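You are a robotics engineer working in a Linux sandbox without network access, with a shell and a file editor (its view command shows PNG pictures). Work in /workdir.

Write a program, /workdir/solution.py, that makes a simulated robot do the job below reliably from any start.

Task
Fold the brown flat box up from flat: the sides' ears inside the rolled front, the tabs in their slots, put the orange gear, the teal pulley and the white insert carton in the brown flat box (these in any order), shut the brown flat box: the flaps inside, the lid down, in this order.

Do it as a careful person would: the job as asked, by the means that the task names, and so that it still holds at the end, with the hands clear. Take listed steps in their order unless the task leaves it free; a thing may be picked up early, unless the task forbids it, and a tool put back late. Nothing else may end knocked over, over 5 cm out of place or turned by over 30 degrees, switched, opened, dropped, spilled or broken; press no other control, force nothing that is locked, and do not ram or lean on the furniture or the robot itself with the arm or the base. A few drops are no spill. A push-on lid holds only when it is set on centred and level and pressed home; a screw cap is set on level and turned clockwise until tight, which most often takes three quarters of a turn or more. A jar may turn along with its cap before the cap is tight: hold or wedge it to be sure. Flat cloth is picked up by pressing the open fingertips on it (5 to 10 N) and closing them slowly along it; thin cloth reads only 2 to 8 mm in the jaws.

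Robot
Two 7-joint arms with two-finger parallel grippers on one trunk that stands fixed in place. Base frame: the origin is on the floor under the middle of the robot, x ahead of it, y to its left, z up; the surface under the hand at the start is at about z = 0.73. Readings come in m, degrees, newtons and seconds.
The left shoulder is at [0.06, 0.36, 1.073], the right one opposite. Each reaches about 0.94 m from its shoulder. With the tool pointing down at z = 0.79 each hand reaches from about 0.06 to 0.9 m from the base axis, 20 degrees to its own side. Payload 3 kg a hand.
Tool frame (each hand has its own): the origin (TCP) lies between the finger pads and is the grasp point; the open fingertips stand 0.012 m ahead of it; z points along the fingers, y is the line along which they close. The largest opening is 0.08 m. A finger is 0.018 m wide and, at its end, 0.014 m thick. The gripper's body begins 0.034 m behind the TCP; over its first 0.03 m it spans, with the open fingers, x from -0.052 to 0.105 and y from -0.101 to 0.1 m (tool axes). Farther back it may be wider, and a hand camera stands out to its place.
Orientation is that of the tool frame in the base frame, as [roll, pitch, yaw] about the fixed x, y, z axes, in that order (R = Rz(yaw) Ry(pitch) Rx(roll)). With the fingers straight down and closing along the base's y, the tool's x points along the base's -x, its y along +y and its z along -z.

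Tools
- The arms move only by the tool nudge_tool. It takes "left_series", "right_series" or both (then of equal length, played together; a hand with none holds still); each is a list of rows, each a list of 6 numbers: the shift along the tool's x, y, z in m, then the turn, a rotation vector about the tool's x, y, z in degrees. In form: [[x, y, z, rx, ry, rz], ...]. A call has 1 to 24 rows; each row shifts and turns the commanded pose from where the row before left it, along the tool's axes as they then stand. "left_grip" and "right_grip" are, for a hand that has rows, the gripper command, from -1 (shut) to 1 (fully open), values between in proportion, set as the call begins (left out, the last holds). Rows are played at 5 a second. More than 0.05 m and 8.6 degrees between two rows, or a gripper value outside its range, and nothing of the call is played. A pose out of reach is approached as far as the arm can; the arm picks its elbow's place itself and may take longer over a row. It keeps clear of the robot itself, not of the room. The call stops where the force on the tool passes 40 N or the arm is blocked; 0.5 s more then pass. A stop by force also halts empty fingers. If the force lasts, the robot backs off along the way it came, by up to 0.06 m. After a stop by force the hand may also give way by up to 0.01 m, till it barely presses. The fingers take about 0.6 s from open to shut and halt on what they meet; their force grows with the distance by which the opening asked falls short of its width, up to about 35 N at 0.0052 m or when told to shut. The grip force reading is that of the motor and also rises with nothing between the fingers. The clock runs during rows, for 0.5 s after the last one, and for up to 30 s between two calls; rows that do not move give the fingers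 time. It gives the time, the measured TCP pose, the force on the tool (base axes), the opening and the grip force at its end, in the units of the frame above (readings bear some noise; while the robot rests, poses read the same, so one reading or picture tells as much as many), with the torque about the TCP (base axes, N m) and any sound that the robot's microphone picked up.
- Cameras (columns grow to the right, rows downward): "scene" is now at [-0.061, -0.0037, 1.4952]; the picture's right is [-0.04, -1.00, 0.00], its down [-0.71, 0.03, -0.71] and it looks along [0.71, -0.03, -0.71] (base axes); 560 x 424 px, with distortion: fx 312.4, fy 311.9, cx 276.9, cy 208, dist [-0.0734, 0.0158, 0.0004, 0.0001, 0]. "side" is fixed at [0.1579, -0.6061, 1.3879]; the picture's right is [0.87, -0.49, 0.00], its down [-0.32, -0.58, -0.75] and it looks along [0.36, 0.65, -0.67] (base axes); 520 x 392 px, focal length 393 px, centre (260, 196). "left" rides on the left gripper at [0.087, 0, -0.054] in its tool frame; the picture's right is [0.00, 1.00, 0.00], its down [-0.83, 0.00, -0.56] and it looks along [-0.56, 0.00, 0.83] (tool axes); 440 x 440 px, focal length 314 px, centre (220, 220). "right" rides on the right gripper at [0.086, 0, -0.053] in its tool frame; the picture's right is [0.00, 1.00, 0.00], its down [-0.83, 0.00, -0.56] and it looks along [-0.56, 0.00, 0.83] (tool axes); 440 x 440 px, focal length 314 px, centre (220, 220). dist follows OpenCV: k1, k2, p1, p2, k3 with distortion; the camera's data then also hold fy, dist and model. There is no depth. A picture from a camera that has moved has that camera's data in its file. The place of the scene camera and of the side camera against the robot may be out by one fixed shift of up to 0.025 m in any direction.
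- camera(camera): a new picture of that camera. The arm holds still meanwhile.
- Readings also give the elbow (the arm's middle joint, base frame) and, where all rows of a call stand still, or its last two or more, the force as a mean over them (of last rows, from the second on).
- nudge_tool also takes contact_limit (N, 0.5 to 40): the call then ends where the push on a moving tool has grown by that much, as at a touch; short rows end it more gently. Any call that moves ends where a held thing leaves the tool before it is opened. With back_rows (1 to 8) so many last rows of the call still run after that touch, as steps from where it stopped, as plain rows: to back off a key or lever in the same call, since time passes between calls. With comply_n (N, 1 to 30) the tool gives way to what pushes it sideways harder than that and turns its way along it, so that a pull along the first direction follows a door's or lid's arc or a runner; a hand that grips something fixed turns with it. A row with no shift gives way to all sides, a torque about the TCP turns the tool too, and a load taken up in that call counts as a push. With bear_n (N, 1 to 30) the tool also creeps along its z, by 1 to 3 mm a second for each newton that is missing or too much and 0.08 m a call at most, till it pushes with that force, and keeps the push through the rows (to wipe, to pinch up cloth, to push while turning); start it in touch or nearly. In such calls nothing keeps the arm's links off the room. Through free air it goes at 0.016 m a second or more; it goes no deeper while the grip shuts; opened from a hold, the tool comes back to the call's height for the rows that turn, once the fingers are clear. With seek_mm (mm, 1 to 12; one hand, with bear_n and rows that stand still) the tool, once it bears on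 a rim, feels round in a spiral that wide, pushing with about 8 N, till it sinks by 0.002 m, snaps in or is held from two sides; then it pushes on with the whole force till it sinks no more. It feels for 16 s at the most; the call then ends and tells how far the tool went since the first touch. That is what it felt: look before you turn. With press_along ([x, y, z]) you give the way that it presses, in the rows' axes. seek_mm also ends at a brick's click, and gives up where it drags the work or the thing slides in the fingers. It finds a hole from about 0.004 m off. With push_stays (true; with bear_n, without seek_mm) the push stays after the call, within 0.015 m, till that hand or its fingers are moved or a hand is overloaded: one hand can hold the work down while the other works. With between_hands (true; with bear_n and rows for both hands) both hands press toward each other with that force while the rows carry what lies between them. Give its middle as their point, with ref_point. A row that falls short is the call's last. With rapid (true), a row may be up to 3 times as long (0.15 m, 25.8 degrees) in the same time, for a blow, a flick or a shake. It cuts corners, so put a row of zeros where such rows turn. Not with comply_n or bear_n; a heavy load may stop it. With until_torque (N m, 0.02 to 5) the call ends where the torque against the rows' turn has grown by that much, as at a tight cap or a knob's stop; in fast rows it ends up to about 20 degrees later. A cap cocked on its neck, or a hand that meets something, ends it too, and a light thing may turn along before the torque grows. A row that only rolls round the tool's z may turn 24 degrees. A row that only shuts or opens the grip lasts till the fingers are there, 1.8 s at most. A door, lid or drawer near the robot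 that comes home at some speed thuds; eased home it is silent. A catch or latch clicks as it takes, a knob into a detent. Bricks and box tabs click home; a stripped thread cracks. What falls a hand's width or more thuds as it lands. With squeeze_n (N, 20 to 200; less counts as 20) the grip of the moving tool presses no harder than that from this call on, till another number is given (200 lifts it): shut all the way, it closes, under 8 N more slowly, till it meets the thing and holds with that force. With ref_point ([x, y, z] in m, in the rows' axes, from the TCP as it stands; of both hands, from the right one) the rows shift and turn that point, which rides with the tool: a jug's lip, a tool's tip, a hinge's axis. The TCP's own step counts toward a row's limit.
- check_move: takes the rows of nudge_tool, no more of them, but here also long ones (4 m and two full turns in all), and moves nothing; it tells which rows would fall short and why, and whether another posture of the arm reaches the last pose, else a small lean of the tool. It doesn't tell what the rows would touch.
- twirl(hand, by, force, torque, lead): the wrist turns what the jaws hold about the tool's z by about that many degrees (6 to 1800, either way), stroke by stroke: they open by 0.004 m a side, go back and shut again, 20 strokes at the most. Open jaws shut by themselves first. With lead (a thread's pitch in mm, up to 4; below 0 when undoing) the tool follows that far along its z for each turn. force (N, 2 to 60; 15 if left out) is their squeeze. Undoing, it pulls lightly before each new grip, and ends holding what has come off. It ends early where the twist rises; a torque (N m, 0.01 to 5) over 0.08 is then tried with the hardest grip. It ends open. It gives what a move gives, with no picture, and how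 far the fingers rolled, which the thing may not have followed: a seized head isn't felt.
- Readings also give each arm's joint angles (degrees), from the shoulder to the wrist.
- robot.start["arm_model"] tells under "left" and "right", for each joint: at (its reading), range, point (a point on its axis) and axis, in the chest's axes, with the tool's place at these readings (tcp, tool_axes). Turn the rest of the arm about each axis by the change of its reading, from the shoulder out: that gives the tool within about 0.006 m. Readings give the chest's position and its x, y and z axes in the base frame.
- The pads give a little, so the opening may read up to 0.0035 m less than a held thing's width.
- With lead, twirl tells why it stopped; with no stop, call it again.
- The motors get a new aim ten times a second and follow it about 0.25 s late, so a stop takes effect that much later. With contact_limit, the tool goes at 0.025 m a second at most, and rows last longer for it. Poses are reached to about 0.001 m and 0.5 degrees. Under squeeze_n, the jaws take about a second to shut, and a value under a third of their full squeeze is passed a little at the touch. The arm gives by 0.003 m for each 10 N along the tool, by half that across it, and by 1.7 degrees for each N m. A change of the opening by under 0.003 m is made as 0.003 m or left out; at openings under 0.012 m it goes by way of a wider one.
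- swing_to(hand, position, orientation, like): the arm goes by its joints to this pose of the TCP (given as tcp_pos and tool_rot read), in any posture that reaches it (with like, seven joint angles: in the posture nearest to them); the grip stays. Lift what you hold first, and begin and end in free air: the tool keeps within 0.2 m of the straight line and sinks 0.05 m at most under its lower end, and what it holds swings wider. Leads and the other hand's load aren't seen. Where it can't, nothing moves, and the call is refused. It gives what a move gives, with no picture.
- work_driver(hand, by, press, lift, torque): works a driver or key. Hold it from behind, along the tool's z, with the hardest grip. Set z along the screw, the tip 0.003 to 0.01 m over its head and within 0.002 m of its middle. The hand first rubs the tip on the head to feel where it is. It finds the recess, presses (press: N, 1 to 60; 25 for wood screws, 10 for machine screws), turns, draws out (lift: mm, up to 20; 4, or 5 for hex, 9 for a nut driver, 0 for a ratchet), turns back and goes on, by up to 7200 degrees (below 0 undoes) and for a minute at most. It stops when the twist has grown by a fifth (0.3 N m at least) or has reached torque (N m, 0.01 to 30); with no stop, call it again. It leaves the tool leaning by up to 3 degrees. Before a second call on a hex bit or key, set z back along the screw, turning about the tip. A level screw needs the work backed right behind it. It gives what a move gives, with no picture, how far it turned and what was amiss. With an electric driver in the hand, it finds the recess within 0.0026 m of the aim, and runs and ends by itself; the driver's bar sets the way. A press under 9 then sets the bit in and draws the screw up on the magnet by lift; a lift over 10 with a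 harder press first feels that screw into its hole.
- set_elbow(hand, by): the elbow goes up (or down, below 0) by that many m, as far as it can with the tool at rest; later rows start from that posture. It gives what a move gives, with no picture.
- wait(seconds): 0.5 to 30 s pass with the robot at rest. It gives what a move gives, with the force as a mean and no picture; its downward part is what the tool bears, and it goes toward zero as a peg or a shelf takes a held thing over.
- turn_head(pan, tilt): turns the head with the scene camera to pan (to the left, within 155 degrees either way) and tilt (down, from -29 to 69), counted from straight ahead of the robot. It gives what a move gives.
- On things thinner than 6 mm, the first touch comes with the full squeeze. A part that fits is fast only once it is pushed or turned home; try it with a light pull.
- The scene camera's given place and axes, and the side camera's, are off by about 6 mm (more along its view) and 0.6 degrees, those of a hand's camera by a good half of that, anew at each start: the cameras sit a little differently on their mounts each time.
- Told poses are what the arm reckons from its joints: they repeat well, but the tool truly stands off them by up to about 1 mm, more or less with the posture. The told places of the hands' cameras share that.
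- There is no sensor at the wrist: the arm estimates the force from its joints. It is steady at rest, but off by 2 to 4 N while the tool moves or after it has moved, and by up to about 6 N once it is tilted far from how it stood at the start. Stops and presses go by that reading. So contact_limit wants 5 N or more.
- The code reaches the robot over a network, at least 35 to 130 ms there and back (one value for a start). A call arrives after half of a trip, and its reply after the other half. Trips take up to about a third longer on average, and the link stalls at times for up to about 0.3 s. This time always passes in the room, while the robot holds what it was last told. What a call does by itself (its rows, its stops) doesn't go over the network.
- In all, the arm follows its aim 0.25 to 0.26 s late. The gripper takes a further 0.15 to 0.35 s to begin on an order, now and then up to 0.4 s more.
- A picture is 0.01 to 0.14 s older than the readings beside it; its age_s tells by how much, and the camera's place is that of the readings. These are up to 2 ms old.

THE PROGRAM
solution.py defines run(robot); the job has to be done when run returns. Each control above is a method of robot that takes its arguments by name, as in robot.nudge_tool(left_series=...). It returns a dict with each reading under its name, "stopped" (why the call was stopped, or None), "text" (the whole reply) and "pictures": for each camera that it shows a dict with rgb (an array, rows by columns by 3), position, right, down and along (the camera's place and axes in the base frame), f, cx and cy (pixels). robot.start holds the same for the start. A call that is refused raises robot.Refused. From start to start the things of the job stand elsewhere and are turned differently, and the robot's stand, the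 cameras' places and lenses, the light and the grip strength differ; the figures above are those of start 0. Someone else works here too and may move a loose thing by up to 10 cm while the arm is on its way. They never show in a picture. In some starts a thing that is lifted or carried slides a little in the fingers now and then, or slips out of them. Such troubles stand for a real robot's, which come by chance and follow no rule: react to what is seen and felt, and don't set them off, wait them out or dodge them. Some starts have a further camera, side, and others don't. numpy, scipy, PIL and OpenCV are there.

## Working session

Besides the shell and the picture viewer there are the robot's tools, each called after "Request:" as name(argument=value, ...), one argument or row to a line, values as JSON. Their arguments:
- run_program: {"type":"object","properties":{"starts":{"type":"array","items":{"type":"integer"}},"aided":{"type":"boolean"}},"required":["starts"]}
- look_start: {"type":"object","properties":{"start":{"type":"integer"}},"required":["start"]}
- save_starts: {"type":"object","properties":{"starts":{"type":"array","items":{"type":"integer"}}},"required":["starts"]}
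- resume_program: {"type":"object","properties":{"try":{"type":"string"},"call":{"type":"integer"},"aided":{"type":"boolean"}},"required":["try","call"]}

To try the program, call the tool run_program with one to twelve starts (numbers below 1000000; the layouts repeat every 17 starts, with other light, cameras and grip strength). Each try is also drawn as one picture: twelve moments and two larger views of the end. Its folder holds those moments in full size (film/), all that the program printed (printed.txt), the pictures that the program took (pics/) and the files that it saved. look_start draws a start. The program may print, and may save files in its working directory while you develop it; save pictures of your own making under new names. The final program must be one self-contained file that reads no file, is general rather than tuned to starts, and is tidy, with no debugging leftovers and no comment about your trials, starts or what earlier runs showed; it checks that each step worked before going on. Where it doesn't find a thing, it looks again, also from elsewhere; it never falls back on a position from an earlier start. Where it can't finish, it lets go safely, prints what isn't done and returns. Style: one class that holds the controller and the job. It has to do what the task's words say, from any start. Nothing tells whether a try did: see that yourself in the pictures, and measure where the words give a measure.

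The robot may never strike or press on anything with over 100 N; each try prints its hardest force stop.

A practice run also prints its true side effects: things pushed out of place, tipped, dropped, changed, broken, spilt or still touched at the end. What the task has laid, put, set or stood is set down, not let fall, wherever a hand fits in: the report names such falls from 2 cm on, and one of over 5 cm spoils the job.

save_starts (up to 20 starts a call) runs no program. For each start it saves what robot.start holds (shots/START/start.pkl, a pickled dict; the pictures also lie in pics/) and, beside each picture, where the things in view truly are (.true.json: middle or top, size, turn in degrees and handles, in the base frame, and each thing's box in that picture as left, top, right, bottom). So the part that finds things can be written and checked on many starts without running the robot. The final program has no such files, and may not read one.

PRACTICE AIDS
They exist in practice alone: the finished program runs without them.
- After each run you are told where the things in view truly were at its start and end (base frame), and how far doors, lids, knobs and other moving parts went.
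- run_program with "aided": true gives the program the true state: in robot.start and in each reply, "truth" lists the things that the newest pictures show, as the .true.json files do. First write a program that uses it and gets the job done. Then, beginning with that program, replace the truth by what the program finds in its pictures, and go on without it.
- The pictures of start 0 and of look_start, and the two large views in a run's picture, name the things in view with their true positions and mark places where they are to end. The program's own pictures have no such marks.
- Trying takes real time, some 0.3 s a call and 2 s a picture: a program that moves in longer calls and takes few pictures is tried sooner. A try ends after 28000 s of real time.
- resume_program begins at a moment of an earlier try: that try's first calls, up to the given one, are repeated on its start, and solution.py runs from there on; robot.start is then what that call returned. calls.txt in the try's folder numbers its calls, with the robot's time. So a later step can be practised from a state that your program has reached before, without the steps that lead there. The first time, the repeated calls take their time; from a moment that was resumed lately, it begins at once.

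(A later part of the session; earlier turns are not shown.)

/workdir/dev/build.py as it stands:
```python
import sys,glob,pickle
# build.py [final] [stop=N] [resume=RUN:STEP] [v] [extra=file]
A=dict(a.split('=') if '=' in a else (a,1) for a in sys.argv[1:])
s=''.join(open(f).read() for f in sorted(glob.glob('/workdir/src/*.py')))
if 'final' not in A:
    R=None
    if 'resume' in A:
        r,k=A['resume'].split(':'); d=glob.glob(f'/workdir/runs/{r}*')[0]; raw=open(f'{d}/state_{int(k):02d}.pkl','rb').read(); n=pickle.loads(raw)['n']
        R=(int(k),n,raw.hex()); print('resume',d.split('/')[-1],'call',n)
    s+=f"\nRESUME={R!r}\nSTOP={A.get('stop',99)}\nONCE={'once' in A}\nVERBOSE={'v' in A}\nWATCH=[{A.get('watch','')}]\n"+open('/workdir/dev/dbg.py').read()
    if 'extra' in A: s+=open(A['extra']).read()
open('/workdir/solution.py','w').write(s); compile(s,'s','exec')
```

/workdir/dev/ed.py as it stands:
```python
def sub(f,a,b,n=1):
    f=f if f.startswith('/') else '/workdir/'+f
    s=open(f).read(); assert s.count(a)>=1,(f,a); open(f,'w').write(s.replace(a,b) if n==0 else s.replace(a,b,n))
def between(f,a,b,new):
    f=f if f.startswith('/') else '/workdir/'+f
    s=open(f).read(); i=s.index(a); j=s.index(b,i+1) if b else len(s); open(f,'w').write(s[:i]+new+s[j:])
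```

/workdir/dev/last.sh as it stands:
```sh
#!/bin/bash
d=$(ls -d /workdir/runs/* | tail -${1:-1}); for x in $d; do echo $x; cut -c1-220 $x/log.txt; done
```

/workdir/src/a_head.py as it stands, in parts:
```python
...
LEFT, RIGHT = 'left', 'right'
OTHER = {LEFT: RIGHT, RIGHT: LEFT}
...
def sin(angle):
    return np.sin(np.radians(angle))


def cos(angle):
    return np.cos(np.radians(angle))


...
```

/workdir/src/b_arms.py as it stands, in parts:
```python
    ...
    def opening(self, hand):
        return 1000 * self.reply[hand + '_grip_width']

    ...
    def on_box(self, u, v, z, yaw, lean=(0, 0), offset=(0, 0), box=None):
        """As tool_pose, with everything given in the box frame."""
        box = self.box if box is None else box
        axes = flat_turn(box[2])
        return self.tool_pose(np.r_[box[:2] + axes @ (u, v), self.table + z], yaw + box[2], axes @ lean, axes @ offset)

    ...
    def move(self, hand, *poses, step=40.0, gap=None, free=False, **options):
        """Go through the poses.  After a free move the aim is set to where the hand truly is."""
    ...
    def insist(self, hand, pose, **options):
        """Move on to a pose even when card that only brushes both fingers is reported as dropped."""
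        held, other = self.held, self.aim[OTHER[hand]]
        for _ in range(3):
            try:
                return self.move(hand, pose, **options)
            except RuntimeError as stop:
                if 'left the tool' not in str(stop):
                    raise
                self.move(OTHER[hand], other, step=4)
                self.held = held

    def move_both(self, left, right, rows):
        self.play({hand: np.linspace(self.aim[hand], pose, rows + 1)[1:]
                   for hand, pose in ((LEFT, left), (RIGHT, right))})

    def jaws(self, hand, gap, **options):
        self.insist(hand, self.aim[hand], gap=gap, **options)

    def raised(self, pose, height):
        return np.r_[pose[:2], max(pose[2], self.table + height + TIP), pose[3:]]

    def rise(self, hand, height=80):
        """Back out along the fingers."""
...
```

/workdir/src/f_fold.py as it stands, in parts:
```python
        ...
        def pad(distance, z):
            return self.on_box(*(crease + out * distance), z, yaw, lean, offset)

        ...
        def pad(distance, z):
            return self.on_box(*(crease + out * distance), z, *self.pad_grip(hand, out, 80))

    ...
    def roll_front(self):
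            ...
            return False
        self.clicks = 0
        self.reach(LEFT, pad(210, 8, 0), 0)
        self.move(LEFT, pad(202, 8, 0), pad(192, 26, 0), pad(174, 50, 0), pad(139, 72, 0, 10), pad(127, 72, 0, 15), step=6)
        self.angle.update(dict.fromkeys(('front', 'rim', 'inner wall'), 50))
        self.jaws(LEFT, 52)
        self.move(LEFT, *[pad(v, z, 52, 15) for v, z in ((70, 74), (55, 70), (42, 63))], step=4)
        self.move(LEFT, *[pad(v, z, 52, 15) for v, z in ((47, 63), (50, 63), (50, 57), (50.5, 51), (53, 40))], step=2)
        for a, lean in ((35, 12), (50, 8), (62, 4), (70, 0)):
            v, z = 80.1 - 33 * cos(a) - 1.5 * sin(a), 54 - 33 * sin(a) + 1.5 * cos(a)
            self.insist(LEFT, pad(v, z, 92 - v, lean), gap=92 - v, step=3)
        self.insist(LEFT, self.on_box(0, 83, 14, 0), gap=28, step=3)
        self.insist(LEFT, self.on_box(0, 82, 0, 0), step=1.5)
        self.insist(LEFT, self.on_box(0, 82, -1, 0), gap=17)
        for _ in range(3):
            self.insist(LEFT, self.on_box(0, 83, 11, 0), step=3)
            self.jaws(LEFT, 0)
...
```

```bash
cd /workdir && python3 - <<'EOF'
exec(open('/workdir/dev/ed.py').read())
f='src/f_fold.py'
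between(f,'''        for a, lean in ((35, 12)''','''        self.stage = 'lid\'''','''        for a, lean in ((35, 12), (50, 8), (62, 4), (72, 0), (82, 0)):
            v, z = 80.1 - 33 * cos(a) - 1.5 * sin(a), 54 - 33 * sin(a) + 1.5 * cos(a)
            self.insist(LEFT, pad(v, z, 91 - v, lean), gap=91 - v, step=3)
        self.rise(RIGHT)
        if not self.seat_tabs():
            return False
''')
sub(f,'''        self.clicks = 0
''','')
sub(f,'''    # -------------------------------------------------------- moving''','''    def seat_tabs(self):
        """With the rolled front between the fingers, bear on it with the palm and work the jaws until both tabs click."""
        def depth(z, **options):
            self.insist(LEFT, self.on_box(0, 83, z, 0), step=2, **options)

        self.clicks = 0
        depth(12, gap=14)
        for _ in range(6):
            self.jaws(LEFT, 0)
            if self.opening(LEFT) > 12:
                depth(12)
            depth(-1)
            depth(0, gap=13)
            depth(-2)
            if self.clicks >= 2:
                break
        depth(14, gap=16)
        self.jaws(LEFT, 30 if self.clicks >= 2 else 80)
        return self.clicks >= 2

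    # -------------------------------------------------------- moving''')
EOF
python3 dev/build.py resume=048_start3:12 watch=12,22,23 once
```

```text
resume 048_start3 call 178
```

Request:
resume_program(
  try="048_start3",
  call=178,
  aided=true,
)

```text
start 3: the program ran to its end; ended at 398 s after 40 calls; force stops 0; side effects: parts box front is still touched; parts box inner is still touched; picture: runs/054_start3/film.png
truly, at the start (base frame, m): brown flat box middle [0.608, -0.079, 0.731], turned 143.0 degrees; orange gear middle [0.515, 0.188, 0.741], turned -88.0 degrees; brown flat box inside top [0.607, -0.08, 0.733], turned 143.0 degrees; teal pulley middle [0.63, 0.188, 0.74], turned 60.0 degrees; white insert carton middle [0.724, 0.17, 0.74], turned -111.0 degrees; brown flat box back wall middle [0.541, -0.169, 0.731], turned to -0.0 degrees (shut 90.0, open 0.0); brown flat box lid middle [0.476, -0.254, 0.731], turned to -0.0 degrees (shut 90.0, open 0.0); brown flat box right back ear middle [0.452, -0.101, 0.731], turned to 0.0 degrees (shut 90.0, open 0.0); brown flat box right lid wing middle [0.393, -0.196, 0.731], turned to 0.0 degrees (shut 90.0, open 0.0); brown flat box left back ear middle [0.63, -0.236, 0.731], turned to 0.0 degrees (shut 90.0, open 0.0); brown flat box left lid wing middle [0.556, -0.318, 0.731], turned to 0.0 degrees (shut 90.0, open 0.0); brown flat box right side middle [0.519, -0.012, 0.731], turned to 0.0 degrees (shut 90.0, open 0.0); brown flat box left side middle [0.698, -0.146, 0.731], turned to -0.0 degrees (shut 90.0, open 0.0); brown flat box lid flap middle [0.415, -0.336, 0.731], turned to 0.0 degrees (shut 90.0, open 0.0); brown flat box front wall middle [0.676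, 0.011, 0.731], turned to -0.0 degrees (shut 90.0, open 0.0); brown flat box right front ear middle [0.586, 0.078, 0.731], turned to -0.0 degrees (shut 90.0, open 0.0)
truly, at the end (base frame, m): brown flat box middle [0.626, -0.099, 0.732], turned 177.0 degrees; orange gear middle [0.515, 0.188, 0.741], turned -88.0 degrees; brown flat box inside top [0.626, -0.101, 0.734], turned 177.0 degrees; teal pulley middle [0.63, 0.188, 0.74], turned 60.0 degrees; white insert carton middle [0.724, 0.17, 0.74], turned -111.0 degrees; brown flat box inner wall middle [0.631, -0.022, 0.763], turned to 121.1 degrees (shut 90.0, open 0.0); brown flat box front wall middle [0.631, -0.013, 0.758], turned to 90.4 degrees (shut 90.0, open 0.0); brown flat box wall top middle [0.631, -0.016, 0.786], turned to 50.1 degrees (shut 90.0, open 0.0); brown flat box right front ear middle [0.573, -0.013, 0.759], turned to 89.9 degrees (shut 90.0, open 0.0); brown flat box left front ear middle [0.689, -0.02, 0.759], turned to 89.9 degrees (shut 90.0, open 0.0); brown flat box lid middle [0.613, -0.318, 0.731], turned to 0.1 degrees (shut 90.0, open 0.0); brown flat box right side middle [0.539, -0.094, 0.758], turned to 87.6 degrees (shut 90.0, open 0.0); brown flat box left side middle [0.714, -0.105, 0.758], turned to 87.6 degrees (shut 90.0, open 0.0); brown flat box back wall middle [0.619, -0.211, 0.732], turned to 0.3 degrees (shut 90.0, open 0.0); brown flat box right lid wing middle [0.511, -0.315, 0.732], turned to 0.1 degrees (shut 90.0, open 0.0); brown flat box left lid wing middle [0.714, -0.328, 0.732], turned to 0.3 degrees (shut 90.0, open 0.0)
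truly, parts that move: brown flat box back wall turns from 90 (shut) to 0 (open) degrees: -0 at the start, -0.1 to 0.4 on the way, 0.3 at the end; brown flat box lid turns from 90 (shut) to 0 (open) degrees: -0 at the start, -0 to 0.1 on the way, 0.1 at the end; brown flat box right back ear turns from 90 (shut) to 0 (open) degrees: 0 at the start, 0 to 85.4 on the way, 85.4 at the end; brown flat box right lid wing turns from 90 (shut) to 0 (open) degrees: 0 at the start, 0 to 0.1 on the way, 0.1 at the end; brown flat box left back ear turns from 90 (shut) to 0 (open) degrees: 0 at the start, 0 to 85.9 on the way, 85.9 at the end; brown flat box left lid wing turns from 90 (shut) to 0 (open) degrees: 0 at the start, 0 to 0.3 on the way, 0.3 at the end; brown flat box right side turns from 90 (shut) to 0 (open) degrees: 0 at the start, 0 to 87.6 on the way, 87.6 at the end; brown flat box left side turns from 90 (shut) to 0 (open) degrees: -0 at the start, -0 to 87.6 on the way, 87.6 at the end
```

```bash
cd /workdir; dev/last.sh 1 | tail -n +14; python3 dev/clr.py 054 40
```

```text
    . 200 l [ 0 78 28] [-2 -2 11] g23 [0 2 1] t0 iw=110 RI=43 fs=86
   STOP 202 stopped in row 2 (left hand): the held thing left the tool; the commanded pose is now the measured one [ 0.9 83.7 23.9] [-1.  -0.6 -0.1] [   2.6 -182.     5. ] [-0.6 -1.   4.4]
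    . 202 l [ 1 84 24] [-1 -1  0] g18 [1 5 1] t0 iw=118 RI=46 ns=88
    . 204 l [ 1 84 24] [ 0 -1  0] g17 r [   3 -182    5] [ 4 -6 27] g80 [1 5 1] t0 
   STOP 206 stopped in row 1 (left hand): the held thing left the tool; the commanded pose is now the measured one [ 1.1 86.5 23.2] [-1.6 -0.1  0.9] [   2.6 -182.3    5. ] [-2.4 -1.   3.6]
    . 206 l [ 1 86 23] [-2  0  1] g17 [2 8 0] t0 iw=120 RI=44
    . 208 l [ 1 87 23] [-1  0  1] g17 r [   3 -182    5] [ 1 -7 28] g80 [2 8 0] t0 
    . 210 l [ 1 86 23] [-2  7  4] g18 [2 8 0] t0 
    . 212 l [ 0 82 22] [-1  1  3] g17 r [  -2 -202   80] [-1 -1  0] g80 [1 4 1] t0 
   STOP 214 stopped in row 5 (left hand): the held thing left the tool; the commanded pose is now the measured one [ 0.9 83.5 19.1] [-1.4 -0.3  0.2] [  -1.7 -201.5   80. ] [-1.3 -1.1 -0.3]
    . 214 l [ 1 84 19] [-1  0  0] g15 r [  -2 -202   80] [-1 -1  0] g80 [1 4 1] t0 RI=50 fs=88
   STOP 216 stopped in row 1 (left hand): the held thing left the tool; the commanded pose is now the measured one [ 0.8 83.5 19.2] [-1.6 -0.4 -0.2] [  -1.8 -201.5   80. ] [-1.5 -1.  -0.1]
    . 216 l [ 1 84 19] [-2  0  0] g14 r [  -2 -202   80] [-2 -1  0] g80 [1 4 1] t0 
   TROUBLE 217 stopped in row 1 (left hand): the held thing left the tool; the commanded pose i
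GIVE UP
END 218 t 398 err [-1.6 -4.  -0.9] iw 50/121 FR 50/90 RI 50/50 nfe 86/90 ffe 86/90 LI 0/0 ns 84/88 fs 82/88 BA 0/0 nw 0/0 fw 0/0
054_start3 
```

```bash
cd /workdir && python3 - <<'EOF'
exec(open('/workdir/dev/ed.py').read())
f='src/b_arms.py'
between(f,'''        held, other = self.held''','''    def move_both(''','''        held, other = self.held, self.aim[OTHER[hand]]
        for repeat in range(8):
            try:
                if repeat and held:
                    self.move(OTHER[hand], other, step=4)
                    self.held = held
                return self.move(hand, pose, **options)
            except RuntimeError as stop:
                if 'left the tool' not in str(stop):
                    raise
        raise RuntimeError('the fingers keep losing the card')

''')
f='src/f_fold.py'
between(f,'''        for a, lean in ((35, 12)''','''        if not self.seat_tabs''','''        for a, lean in ((35, 12), (50, 8), (62, 4)):
            v, z = 80.1 - 33 * cos(a) - 1.5 * sin(a), 54 - 33 * sin(a) + 1.5 * cos(a)
            self.insist(LEFT, pad(v, z, 91 - v, lean), gap=91 - v, step=3)
        self.held = None
        self.insist(RIGHT, self.raised(self.aim[RIGHT], 40))
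''')
sub(f,'''        depth(12, gap=14)
''','''        depth(20, gap=20)
        depth(13, gap=14)
''')
EOF
python3 dev/build.py resume=048_start3:12 watch=12,22,23 once
```

```text
resume 048_start3 call 178
```

Request:
resume_program(
  try="048_start3",
  call=178,
  aided=true,
)

```text
start 3: the program ran to its end; ended at 401 s after 46 calls; force stops 1, the hardest at 40 N; side effects: parts box front is still touched; parts box inner is still touched; parts box roll is still touched; picture: runs/055_start3/film.png
truly, at the start (base frame, m): brown flat box middle [0.608, -0.079, 0.731], turned 143.0 degrees; orange gear middle [0.515, 0.188, 0.741], turned -88.0 degrees; brown flat box inside top [0.607, -0.08, 0.733], turned 143.0 degrees; teal pulley middle [0.63, 0.188, 0.74], turned 60.0 degrees; white insert carton middle [0.724, 0.17, 0.74], turned -111.0 degrees; brown flat box back wall middle [0.541, -0.169, 0.731], turned to -0.0 degrees (shut 90.0, open 0.0); brown flat box lid middle [0.476, -0.254, 0.731], turned to -0.0 degrees (shut 90.0, open 0.0); brown flat box right back ear middle [0.452, -0.101, 0.731], turned to 0.0 degrees (shut 90.0, open 0.0); brown flat box right lid wing middle [0.393, -0.196, 0.731], turned to 0.0 degrees (shut 90.0, open 0.0); brown flat box left back ear middle [0.63, -0.236, 0.731], turned to 0.0 degrees (shut 90.0, open 0.0); brown flat box left lid wing middle [0.556, -0.318, 0.731], turned to 0.0 degrees (shut 90.0, open 0.0); brown flat box right side middle [0.519, -0.012, 0.731], turned to 0.0 degrees (shut 90.0, open 0.0); brown flat box left side middle [0.698, -0.146, 0.731], turned to -0.0 degrees (shut 90.0, open 0.0); brown flat box lid flap middle [0.415, -0.336, 0.731], turned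 to 0.0 degrees (shut 90.0, open 0.0); brown flat box front wall middle [0.676, 0.011, 0.731], turned to -0.0 degrees (shut 90.0, open 0.0); brown flat box right front ear middle [0.586, 0.078, 0.731], turned to -0.0 degrees (shut 90.0, open 0.0)
truly, at the end (base frame, m): brown flat box middle [0.628, -0.102, 0.732], turned 177.0 degrees; orange gear middle [0.515, 0.188, 0.741], turned -88.0 degrees; brown flat box inside top [0.628, -0.104, 0.733], turned 177.0 degrees; teal pulley middle [0.63, 0.188, 0.74], turned 60.0 degrees; white insert carton middle [0.724, 0.17, 0.74], turned -111.0 degrees; brown flat box front wall middle [0.633, -0.016, 0.757], turned to 90.1 degrees (shut 90.0, open 0.0); brown flat box inner wall middle [0.633, -0.022, 0.76], turned to 112.4 degrees (shut 90.0, open 0.0); brown flat box wall top middle [0.633, -0.019, 0.784], turned to 67.6 degrees (shut 90.0, open 0.0); brown flat box left front ear middle [0.691, -0.022, 0.758], turned to 89.7 degrees (shut 90.0, open 0.0); brown flat box right front ear middle [0.575, -0.016, 0.758], turned to 89.7 degrees (shut 90.0, open 0.0); brown flat box lid middle [0.616, -0.321, 0.732], turned to -0.0 degrees (shut 90.0, open 0.0); brown flat box back wall middle [0.622, -0.214, 0.732], turned to -0.4 degrees (shut 90.0, open 0.0); brown flat box right back ear middle [0.564, -0.184, 0.758], turned to 85.0 degrees (shut 90.0, open 0.0); brown flat box right lid wing middle [0.514, -0.319, 0.732], turned to 0.1 degrees (shut 90.0, open 0.0); brown flat box left back ear middle [0.682, -0.191, 0.758], turned to 85.5 degrees (shut 90.0, open 0.0); brown flat box left side middle [0.715, -0.107, 0.757], turned to 88.3 degrees (shut 90.0, open 0.0)
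truly, parts that move: brown flat box back wall turns from 90 (shut) to 0 (open) degrees: -0 at the start, -2.8 to 0.5 on the way, -0.4 at the end; brown flat box lid turns from 90 (shut) to 0 (open) degrees: -0 at the start, -1.4 to 0.4 on the way, -0 at the end; brown flat box right back ear turns from 90 (shut) to 0 (open) degrees: 0 at the start, 0 to 85.4 on the way, 85 at the end; brown flat box right lid wing turns from 90 (shut) to 0 (open) degrees: 0 at the start, 0 to 0.1 on the way, 0.1 at the end; brown flat box left back ear turns from 90 (shut) to 0 (open) degrees: 0 at the start, 0 to 85.9 on the way, 85.5 at the end; brown flat box left lid wing turns from 90 (shut) to 0 (open) degrees: 0 at the start, 0 to 0.3 on the way, 0.3 at the end; brown flat box right side turns from 90 (shut) to 0 (open) degrees: 0 at the start, 0 to 88.1 on the way, 88.1 at the end; brown flat box left side turns from 90 (shut) to 0 (open) degrees: -0 at the start, -0 to 88.3 on the way, 88.3 at the end
```

```bash
cd /workdir; dev/last.sh 1 | tail -n +12; python3 dev/clr.py 055 40
```

```text
    . 196 l [ 0 73 32] [-1  0  9] g34 [1 2 1] t0 iw=95
    . 198 l [ 0 75 30] [ 0  0 10] g28 [1 2 1] t0 iw=103 fs=85 ns=85
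   STOP 200 stopped in row 2 (left hand): the held thing left the tool; the commanded pose is now the measured one [-0.9 75.1 28.7] [-0.7 -0.4  2.3] [  -2.2 -178.2   39.4] [-0.8 -0.9 -0.3]
    . 200 l [-1 75 29] [-1  0  2] g28 r [  -2 -178   39] [-1 -1  0] g80 [0 2 1] t0 RI=41
    . 202 l [ 0 75 29] [-1  0  2] g28 r [  -2 -179   41] [-1 -1 -1] g80 [0 2 1] t0 
   STOP 204 stopped in row 6 (left hand): the held thing left the tool; the commanded pose is now the measured one [ 2.1 83.5 24.3] [-0.2 -0.2 -0.3] [  -2.2 -178.5   40.5] [-1.  -0.4 -1.1]
    . 204 l [ 2 84 24] [0 0 0] g21 r [  -2 -178   41] [-1  0 -1] g80 [1 7 0] t1 iw=117 FR=90 RI=43 fs=87 ns=87
   STOP 206 stopped in row 2 (left hand): the held thing left the tool; the commanded pose is now the measured one [ 1.5 82.3 22.4] [-0.6  0.1  1.4] [  -2.2 -178.5   40.5] [-1.  -0.4 -1. ]
    . 206 l [ 1 82 22] [-1  0  1] g21 r [  -2 -178   41] [-1  0 -1] g80 [0 6 0] t0 iw=119 RI=42
    . 208 l [ 1 82 22] [ 1 -1  4] g20 r [  -2 -178   41] [-1  0 -1] g80 [0 6 0] t0 
   STOP 210 stopped in row 4 (left hand): the held thing left the tool; the commanded pose is now the measured one [ 1.1 83.6 19.1] [-0.5 -1.1  0.7] [  -2.3 -178.5   40.5] [-1.  -0.4 -0.9]
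    . 210 l [ 1 84 19] [-1 -1  1] g15 r [  -2 -178   41] [-1  0 -1] g80 [0 4 0] t0 RI=50
    . 212 l [ 1 83 16] [-1  0  7] g15 r [  -2 -178   41] [-1  0 -1] g80 [0 4 0] t0 iw=121
    . 214 l [ 1 83 15] [0 1 5] g9 r [  -2 -178   41] [-1  0 -1] g80 [1 1 0] t0 RI=57
    . 216 l [ 2 83 14] [-10   6  30] g9 r [  -3 -178   41] [-1  0 -1] g80 [2 0 0] t0 RI=59
    . 218 l [ 2 84 11] [-6  4 22] g14 r [  -2 -178   41] [-1  0 -1] g80 [2 2 0] t5 iw=109 RI=66 BA=-3
    . 220 l [ 2 84 11] [-8  6 27] g14 r [  -3 -178   41] [-1  0 -1] g80 [2 2 0] t5 
   STOP 222 stopped in row 1 (left hand): the force on the tool passed its limit at 40 N (the readings are from after the  [ 3.4 83.  10.5] [-1.7 -0.2  3.4] [  -2.  -178.4   40.6] [-0.8 -0.2 -1.1]
    . 222 l [ 3 83 11] [-2  0  3] g9 r [  -2 -178   41] [-1  0 -1] g80 [4 1 1] t0 iw=112 RI=68 BA=-0
   TROUBLE 223 stopped in row 1 (left hand): the force on the tool passed its limit at 40 N (th
GIVE UP
END 224 t 401 err [-3.6 -0.8 -0.9] FR 50/90 iw 50/112 RI 50/68 ffe 86/90 nfe 86/90 LI 0/-0 BA 0/-0 nbe 86/85 nw 0/0 fbe 86/86 fs 83/88
055_start3 
```

```bash
cd /workdir && ls && wc -l src/*.py
```

```text
dev
pics
runs
shots
solution.py
src
start0
v
  115 src/a_head.py
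  154 src/b_arms.py
  208 src/c_sight.py
   36 src/d_things.py
   89 src/e_look.py
  258 src/f_fold.py
  104 src/g_pack.py
  117 src/h_shut.py
   64 src/z_job.py
 1145 total
```

```bash
cd /workdir && cat src/a_head.py src/b_arms.py
```

```text
"""Fold a flat mailer box, pack three things into it and shut it.

Lengths are in mm, angles in degrees.  The box frame has its origin on the
table under the middle of the base: u runs to the far side wall, v to the front
(the robot's left), and the lid lies towards -v.  A hand pose is
(x, y, z, yaw, lean x, lean y): the tool points down, is turned by yaw, and its
upper end is then leant towards the given direction.
"""
import contextlib
import itertools

import cv2
import numpy as np
from scipy.optimize import least_squares
from scipy.spatial.transform import Rotation

LEFT, RIGHT = 'left', 'right'
OTHER = {LEFT: RIGHT, RIGHT: LEFT}
SIGN = {LEFT: 1, RIGHT: -1}
TIP = 12.4          # fingertips ahead of the TCP
FLANK = 8.8         # half the width of a finger
FINGER = 14.2       # thickness of a finger
CARD = 3.0
HALF = 86.5         # middle of the base to its creases
GEAR, PULLEY, CARTON = 'orange gear', 'teal pulley', 'white insert carton'
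RADIUS = {GEAR: 23.5, PULLEY: 21.0, CARTON: 31.0}
BERTH = {GEAR: (-33, -28), PULLEY: (33, -28), CARTON: (0, 27)}


def sin(angle):
    return np.sin(np.radians(angle))


def cos(angle):
    return np.cos(np.radians(angle))


def turn(vector):
    """Matrix of a rotation vector given in degrees."""
    return cv2.Rodrigues(np.radians(np.asarray(vector, float)))[0]


def flat_turn(angle):
    return np.array([[cos(angle), -sin(angle)], [sin(angle), cos(angle)]])


def tool_axes(pose):
    return turn([-pose[5], pose[4], 0]) @ turn([0, 0, pose[3]]) @ np.diag([-1., 1., -1.])


def die_line():
    """Panels of the blank: parent, point on the crease, way out from it, outline, printed disc."""
    def mirrored(*half):
        return [(s * u, v) for u, v in half for s in (1, -1)]

    panels = {
        'base': (None, (0, 0), (0, 0), mirrored((HALF, HALF), (HALF, -HALF)), None),
        'front': ('base', (0, HALF), (0, 1), mirrored((87.5, HALF), (88, 138.5)), (0, 112)),
        'rim': ('front', (0, 137.7), (0, 1), mirrored((84, 137.7), (84, 144.1)), None),
        'inner wall': ('rim', (0, 144.1), (0, 1), mirrored((84, 144.1), (81, 193.5)), (0, 170.4)),
        'back': ('base', (0, -HALF), (0, -1), mirrored((87, -HALF), (87, -138.5)), (0, -112.2)),
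        'lid': ('back', (0, -137.8), (0, -1), mirrored((83.3, -137.8), (83.3, -301.3)), None),
        'flap': ('lid', (0, -300.8), (0, -1), mirrored((77.7, -300.8), (65.8, -343.7)), (0, -322.1))}
    side = [(HALF, 83.2), (137.5, 83.2), (137.5, -83.2), (HALF, -83.2)]
    ear = [(89.4, 83.2), (135.8, 83.2), (135.8, 123.2), (125.5, 143), (89.4, 143)]
    tab = [(30, 193.5), (32, 196.6), (63, 196.6), (65, 193.5)]
    wing = [(82, -144.3), (91, -146), (100, -151.6), (108, -161), (115, -171.8), (125.5, -192.3),
            (125.5, -277.7), (82, -294.5)]
    for name, s in (('near', -1), ('far', 1)):
        panels[name + ' side'] = ('base', (s * HALF, 0), (s, 0), np.multiply(side, (s, 1)), (s * 111.9, 0))
        panels[name + ' tab'] = ('inner wall', (0, 193.5), (0, 1), np.multiply(tab, (s, 1)), None)
        panels[name + ' wing'] = ('lid', (s * 82, 0), (s, 0), np.multiply(wing, (s, 1)), (s * 103.5, -219.3))
        for end, t in (('front', 1), ('back', -1)):
            panels[f'{name} {end} ear'] = (name + ' side', (0, t * 83.2), (0, t), np.multiply(ear, (s, t)),
                                           (s * 112.7, t * 113))
    return panels


PANELS = die_line()

# What a stage needs of the box's place: hand places within reach (hand, u, v, lean), and strips
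# (half width, from v, to v) that the box covers and that the fingers use.
STAGES = {
    'tray': {'reach': [(LEFT, 0, 22, 30), (LEFT, 87, 123, 0), (LEFT, 66, 49, 0), (LEFT, 0, 60, 0),
                       (RIGHT, 106, 20, 0), (RIGHT, 106, -40, -15)],
             'covers': [(138, -143, 143), (84, 0, 197), (126, -345, -143)],
             'uses': [(165, -55, 35), (12, 0, 226)]},
    'lid': {'reach': [(LEFT, 35, -30, 0), (LEFT, 0, -185, 22), (LEFT, 0, -155, 18), (RIGHT, 95, -215, -15)],
            'covers': [(90, -143, 90), (126, -345, -143)],
            'uses': [(100, -90, 110), (150, -255, -200)]}}


class BoxPacker:
    """Controller for both arms, the models of what they see, and the job."""

    def __init__(self, robot):
        self.robot = robot
        self.reply = robot.start
        self.table = 730.0
        self.edge = 0.0                     # x of the table's near edge
        self.box = np.zeros(3)              # x, y, yaw
        self.angle = dict.fromkeys(PANELS, 0.0)
        self.loose = set()                  # folded panels whose angles are followed in the pictures
        self.stage = 'tray'
        self.things = {}                    # x, y, yaw of the things that still lie on the table
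        self.sure_table = np.zeros(2)       # range of y that is known to be table
        self.clicks = 0
        self.mount = {camera: np.zeros(6) for camera in (LEFT, RIGHT, 'scene')}
        self.grey = {camera: np.zeros(2, np.float32) for camera in self.mount}
        self.aim = {hand: np.zeros(6) for hand in OTHER}
        self.held = None                    # hand and place by which the box is held down
        self.rest_force = np.zeros(3)
        for hand in OTHER:
            self.aim[hand] = self.measured(hand)

    # ------------------------------------------------------------------ arms

    def call(self, control, **arguments):
        self.reply = getattr(self.robot, control)(**arguments)
        self.clicks += str(self.reply.get('heard', '')).count('click')

    def measured(self, hand):
        axes = Rotation.from_euler('xyz', self.reply[hand + '_tool_rot'], degrees=True).as_matrix()
        up = -axes[:, 2]
        lean = np.degrees(up[:2] / np.sinc(np.arccos(min(up[2], 1.0)) / np.pi))
        upright = turn([-lean[1], lean[0], 0]).T @ axes
        yaw = np.degrees(np.arctan2(-upright[1, 0], -upright[0, 0]))
        yaw += 360 * round((self.aim[hand][3] - yaw) / 360)
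        return np.r_[1000 * np.array(self.reply[hand + '_tcp_pos']), yaw, lean]

    def opening(self, hand):
        return 1000 * self.reply[hand + '_grip_width']

    def force(self, hand):
        """Force on the tool in box axes."""
        return turn([0, 0, -self.box[2]]) @ self.reply[hand + '_wrist_force']

    def tool_pose(self, point, yaw, lean=(0, 0), offset=(0, 0)):
        """Pose that puts the fingertips' middle, moved by offset within their plane, at a point of the base frame."""
        pose = np.r_[point, yaw, lean].astype(float)
        pose[:3] -= turn([-pose[5], pose[4], 0]) @ [offset[0], offset[1], -TIP]
        return pose

    def on_box(self, u, v, z, yaw, lean=(0, 0), offset=(0, 0), box=None):
        """As tool_pose, with everything given in the box frame."""
        box = self.box if box is None else box
        axes = flat_turn(box[2])
        return self.tool_pose(np.r_[box[:2] + axes @ (u, v), self.table + z], yaw + box[2], axes @ lean, axes @ offset)

    def tip(self, hand, offset=(0, 0)):
        """Where the fingertips (moved by offset) are, in the box frame."""
        pose, axes = self.measured(hand), flat_turn(self.box[2])
        point = pose[:3] + turn([-pose[5], pose[4], 0]) @ np.r_[axes @ offset, -TIP]
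        return np.r_[axes.T @ (point[:2] - self.box[:2]), point[2] - self.table]

    @staticmethod
    def slack(hand, pose):
        """By how much the arm could stretch beyond a pose (or each of many)."""
        tilt = np.radians(np.linalg.norm(pose[..., 4:], axis=-1, keepdims=True))
        up = np.concatenate([np.radians(pose[..., 4:]) * np.sinc(tilt / np.pi), np.cos(tilt)], -1)
        span = np.array([60, 360 * SIGN[hand], 1073]) - pose[..., :3] - 207 * up
        along = (span * up).sum(-1)
        return 719 - np.hypot(along, np.sqrt((span * span).sum(-1) - along ** 2) - 88)

    def play(self, paths, **options):
        """Send equally long lists of poses, one row each.  False if a contact limit ended the move."""
        for first in range(0, len(next(iter(paths.values()))), 24):
            series = {}
            for hand, path in paths.items():
                rows = series[hand + '_series'] = []
                for pose in path[first:first + 24]:
                    back = tool_axes(self.aim[hand]).T
                    twist = Rotation.from_matrix(back @ tool_axes(pose)).as_rotvec(degrees=True)
                    rows.append(np.r_[back @ (pose[:3] - self.aim[hand][:3]) / 1000, twist].tolist())
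                    self.aim[hand] = pose
            self.call('nudge_tool', **series, **options)
            why = self.reply['stopped'] or next((key for key in self.reply if 'out of reach' in key), None)
            if why:
                self.aim, self.held = {hand: self.measured(hand) for hand in OTHER}, None
                if 'as was asked' not in why:
                    raise RuntimeError(why)
                return False
        return True

    def move(self, hand, *poses, step=40.0, gap=None, free=False, **options):
        """Go through the poses.  After a free move the aim is set to where the hand truly is."""
        path, last = [], self.aim[hand]
        for pose in poses:
            change = pose - last
            count = max(np.linalg.norm(change[:3]) / step, (abs(change[3]) + np.linalg.norm(change[4:])) / 8, 1)
            path += list(np.linspace(last, pose, int(np.ceil(count)) + 1)[1:])
            last = pose
        if gap is not None:
            options = {hand + '_grip': float(np.clip(gap / 40 - 1, -1, 1)), 'squeeze_n': 200, **options}
        arrived = self.play({hand: path}, **options)
        if free:
            self.aim[hand] = self.measured(hand)
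        return arrived

    def insist(self, hand, pose, **options):
        """Move on to a pose even when card that only brushes both fingers is reported as dropped."""
        held, other = self.held, self.aim[OTHER[hand]]
        for repeat in range(8):
            try:
                if repeat and held:
                    self.move(OTHER[hand], other, step=4)
                    self.held = held
                return self.move(hand, pose, **options)
            except RuntimeError as stop:
                if 'left the tool' not in str(stop):
                    raise
        raise RuntimeError('the fingers keep losing the card')

    def move_both(self, left, right, rows):
        self.play({hand: np.linspace(self.aim[hand], pose, rows + 1)[1:]
                   for hand, pose in ((LEFT, left), (RIGHT, right))})

    def jaws(self, hand, gap, **options):
        self.insist(hand, self.aim[hand], gap=gap, **options)

    def raised(self, pose, height):
        return np.r_[pose[:2], max(pose[2], self.table + height + TIP), pose[3:]]

    def rise(self, hand, height=80):
        """Back out along the fingers."""
        if self.held and self.held[0] == hand:
            self.held = None
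        way = self.table + height + TIP - self.aim[hand][2]
        if way > 2:
            axis = tool_axes(self.aim[hand])[:, 2]
            self.move(hand, self.aim[hand] + np.r_[way * axis / min(axis[2], -0.8), 0, 0, 0], free=True)

    def reach(self, hand, pose, gap=None, height=80):
        """Go up, across and down to a pose in free air."""
        self.rise(hand, height)
        self.move(hand, self.raised(pose, height), gap=gap, free=True)
        if gap is not None and abs(self.opening(hand) - gap) > 4:
            self.jaws(hand, gap)
        if pose[2] < self.table + height + TIP:
            self.move(hand, pose, free=True)

    def park(self, hand):
        yaw = np.clip(self.aim[hand][3], -90, 90)
        self.reach(hand, np.array([430, 400 if hand == LEFT else -520, self.table + 260, yaw, 0, 0]))

    def hold(self, hand, u, v, lean, gap=80):
        """Press the box onto the table with both fingertips, the hand leaning to its own side."""
        if self.held == (hand, u, v):
            return
        def pose(z):
            return self.on_box(u, v, CARD + FLANK * sin(lean) + z, -90 * SIGN[hand], (0, SIGN[hand] * lean))

        self.reach(hand, pose(5), gap)
        self.rest_force = self.force(hand)
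        self.move(hand, pose(-3), step=4)
        self.press(hand)
        self.held = (hand, u, v)

    def press(self, hand, sideways=(0, 0), down=26):
        """Move the aim of a hand in contact until it bears the given force."""
        for _ in range(4):
            force = self.force(hand) - self.rest_force
            missing = np.r_[sideways, min(down, force[2] + 18)] - force
            if np.abs(missing).max() < 2.5:
                break
            self.move(hand, self.aim[hand] - np.r_[0.37 * turn([0, 0, self.box[2]]) @ missing, 0, 0, 0], step=3)
        if (self.force(hand) - self.rest_force)[2] < down / 2:
            raise RuntimeError('the holding hand finds nothing to press on')
```

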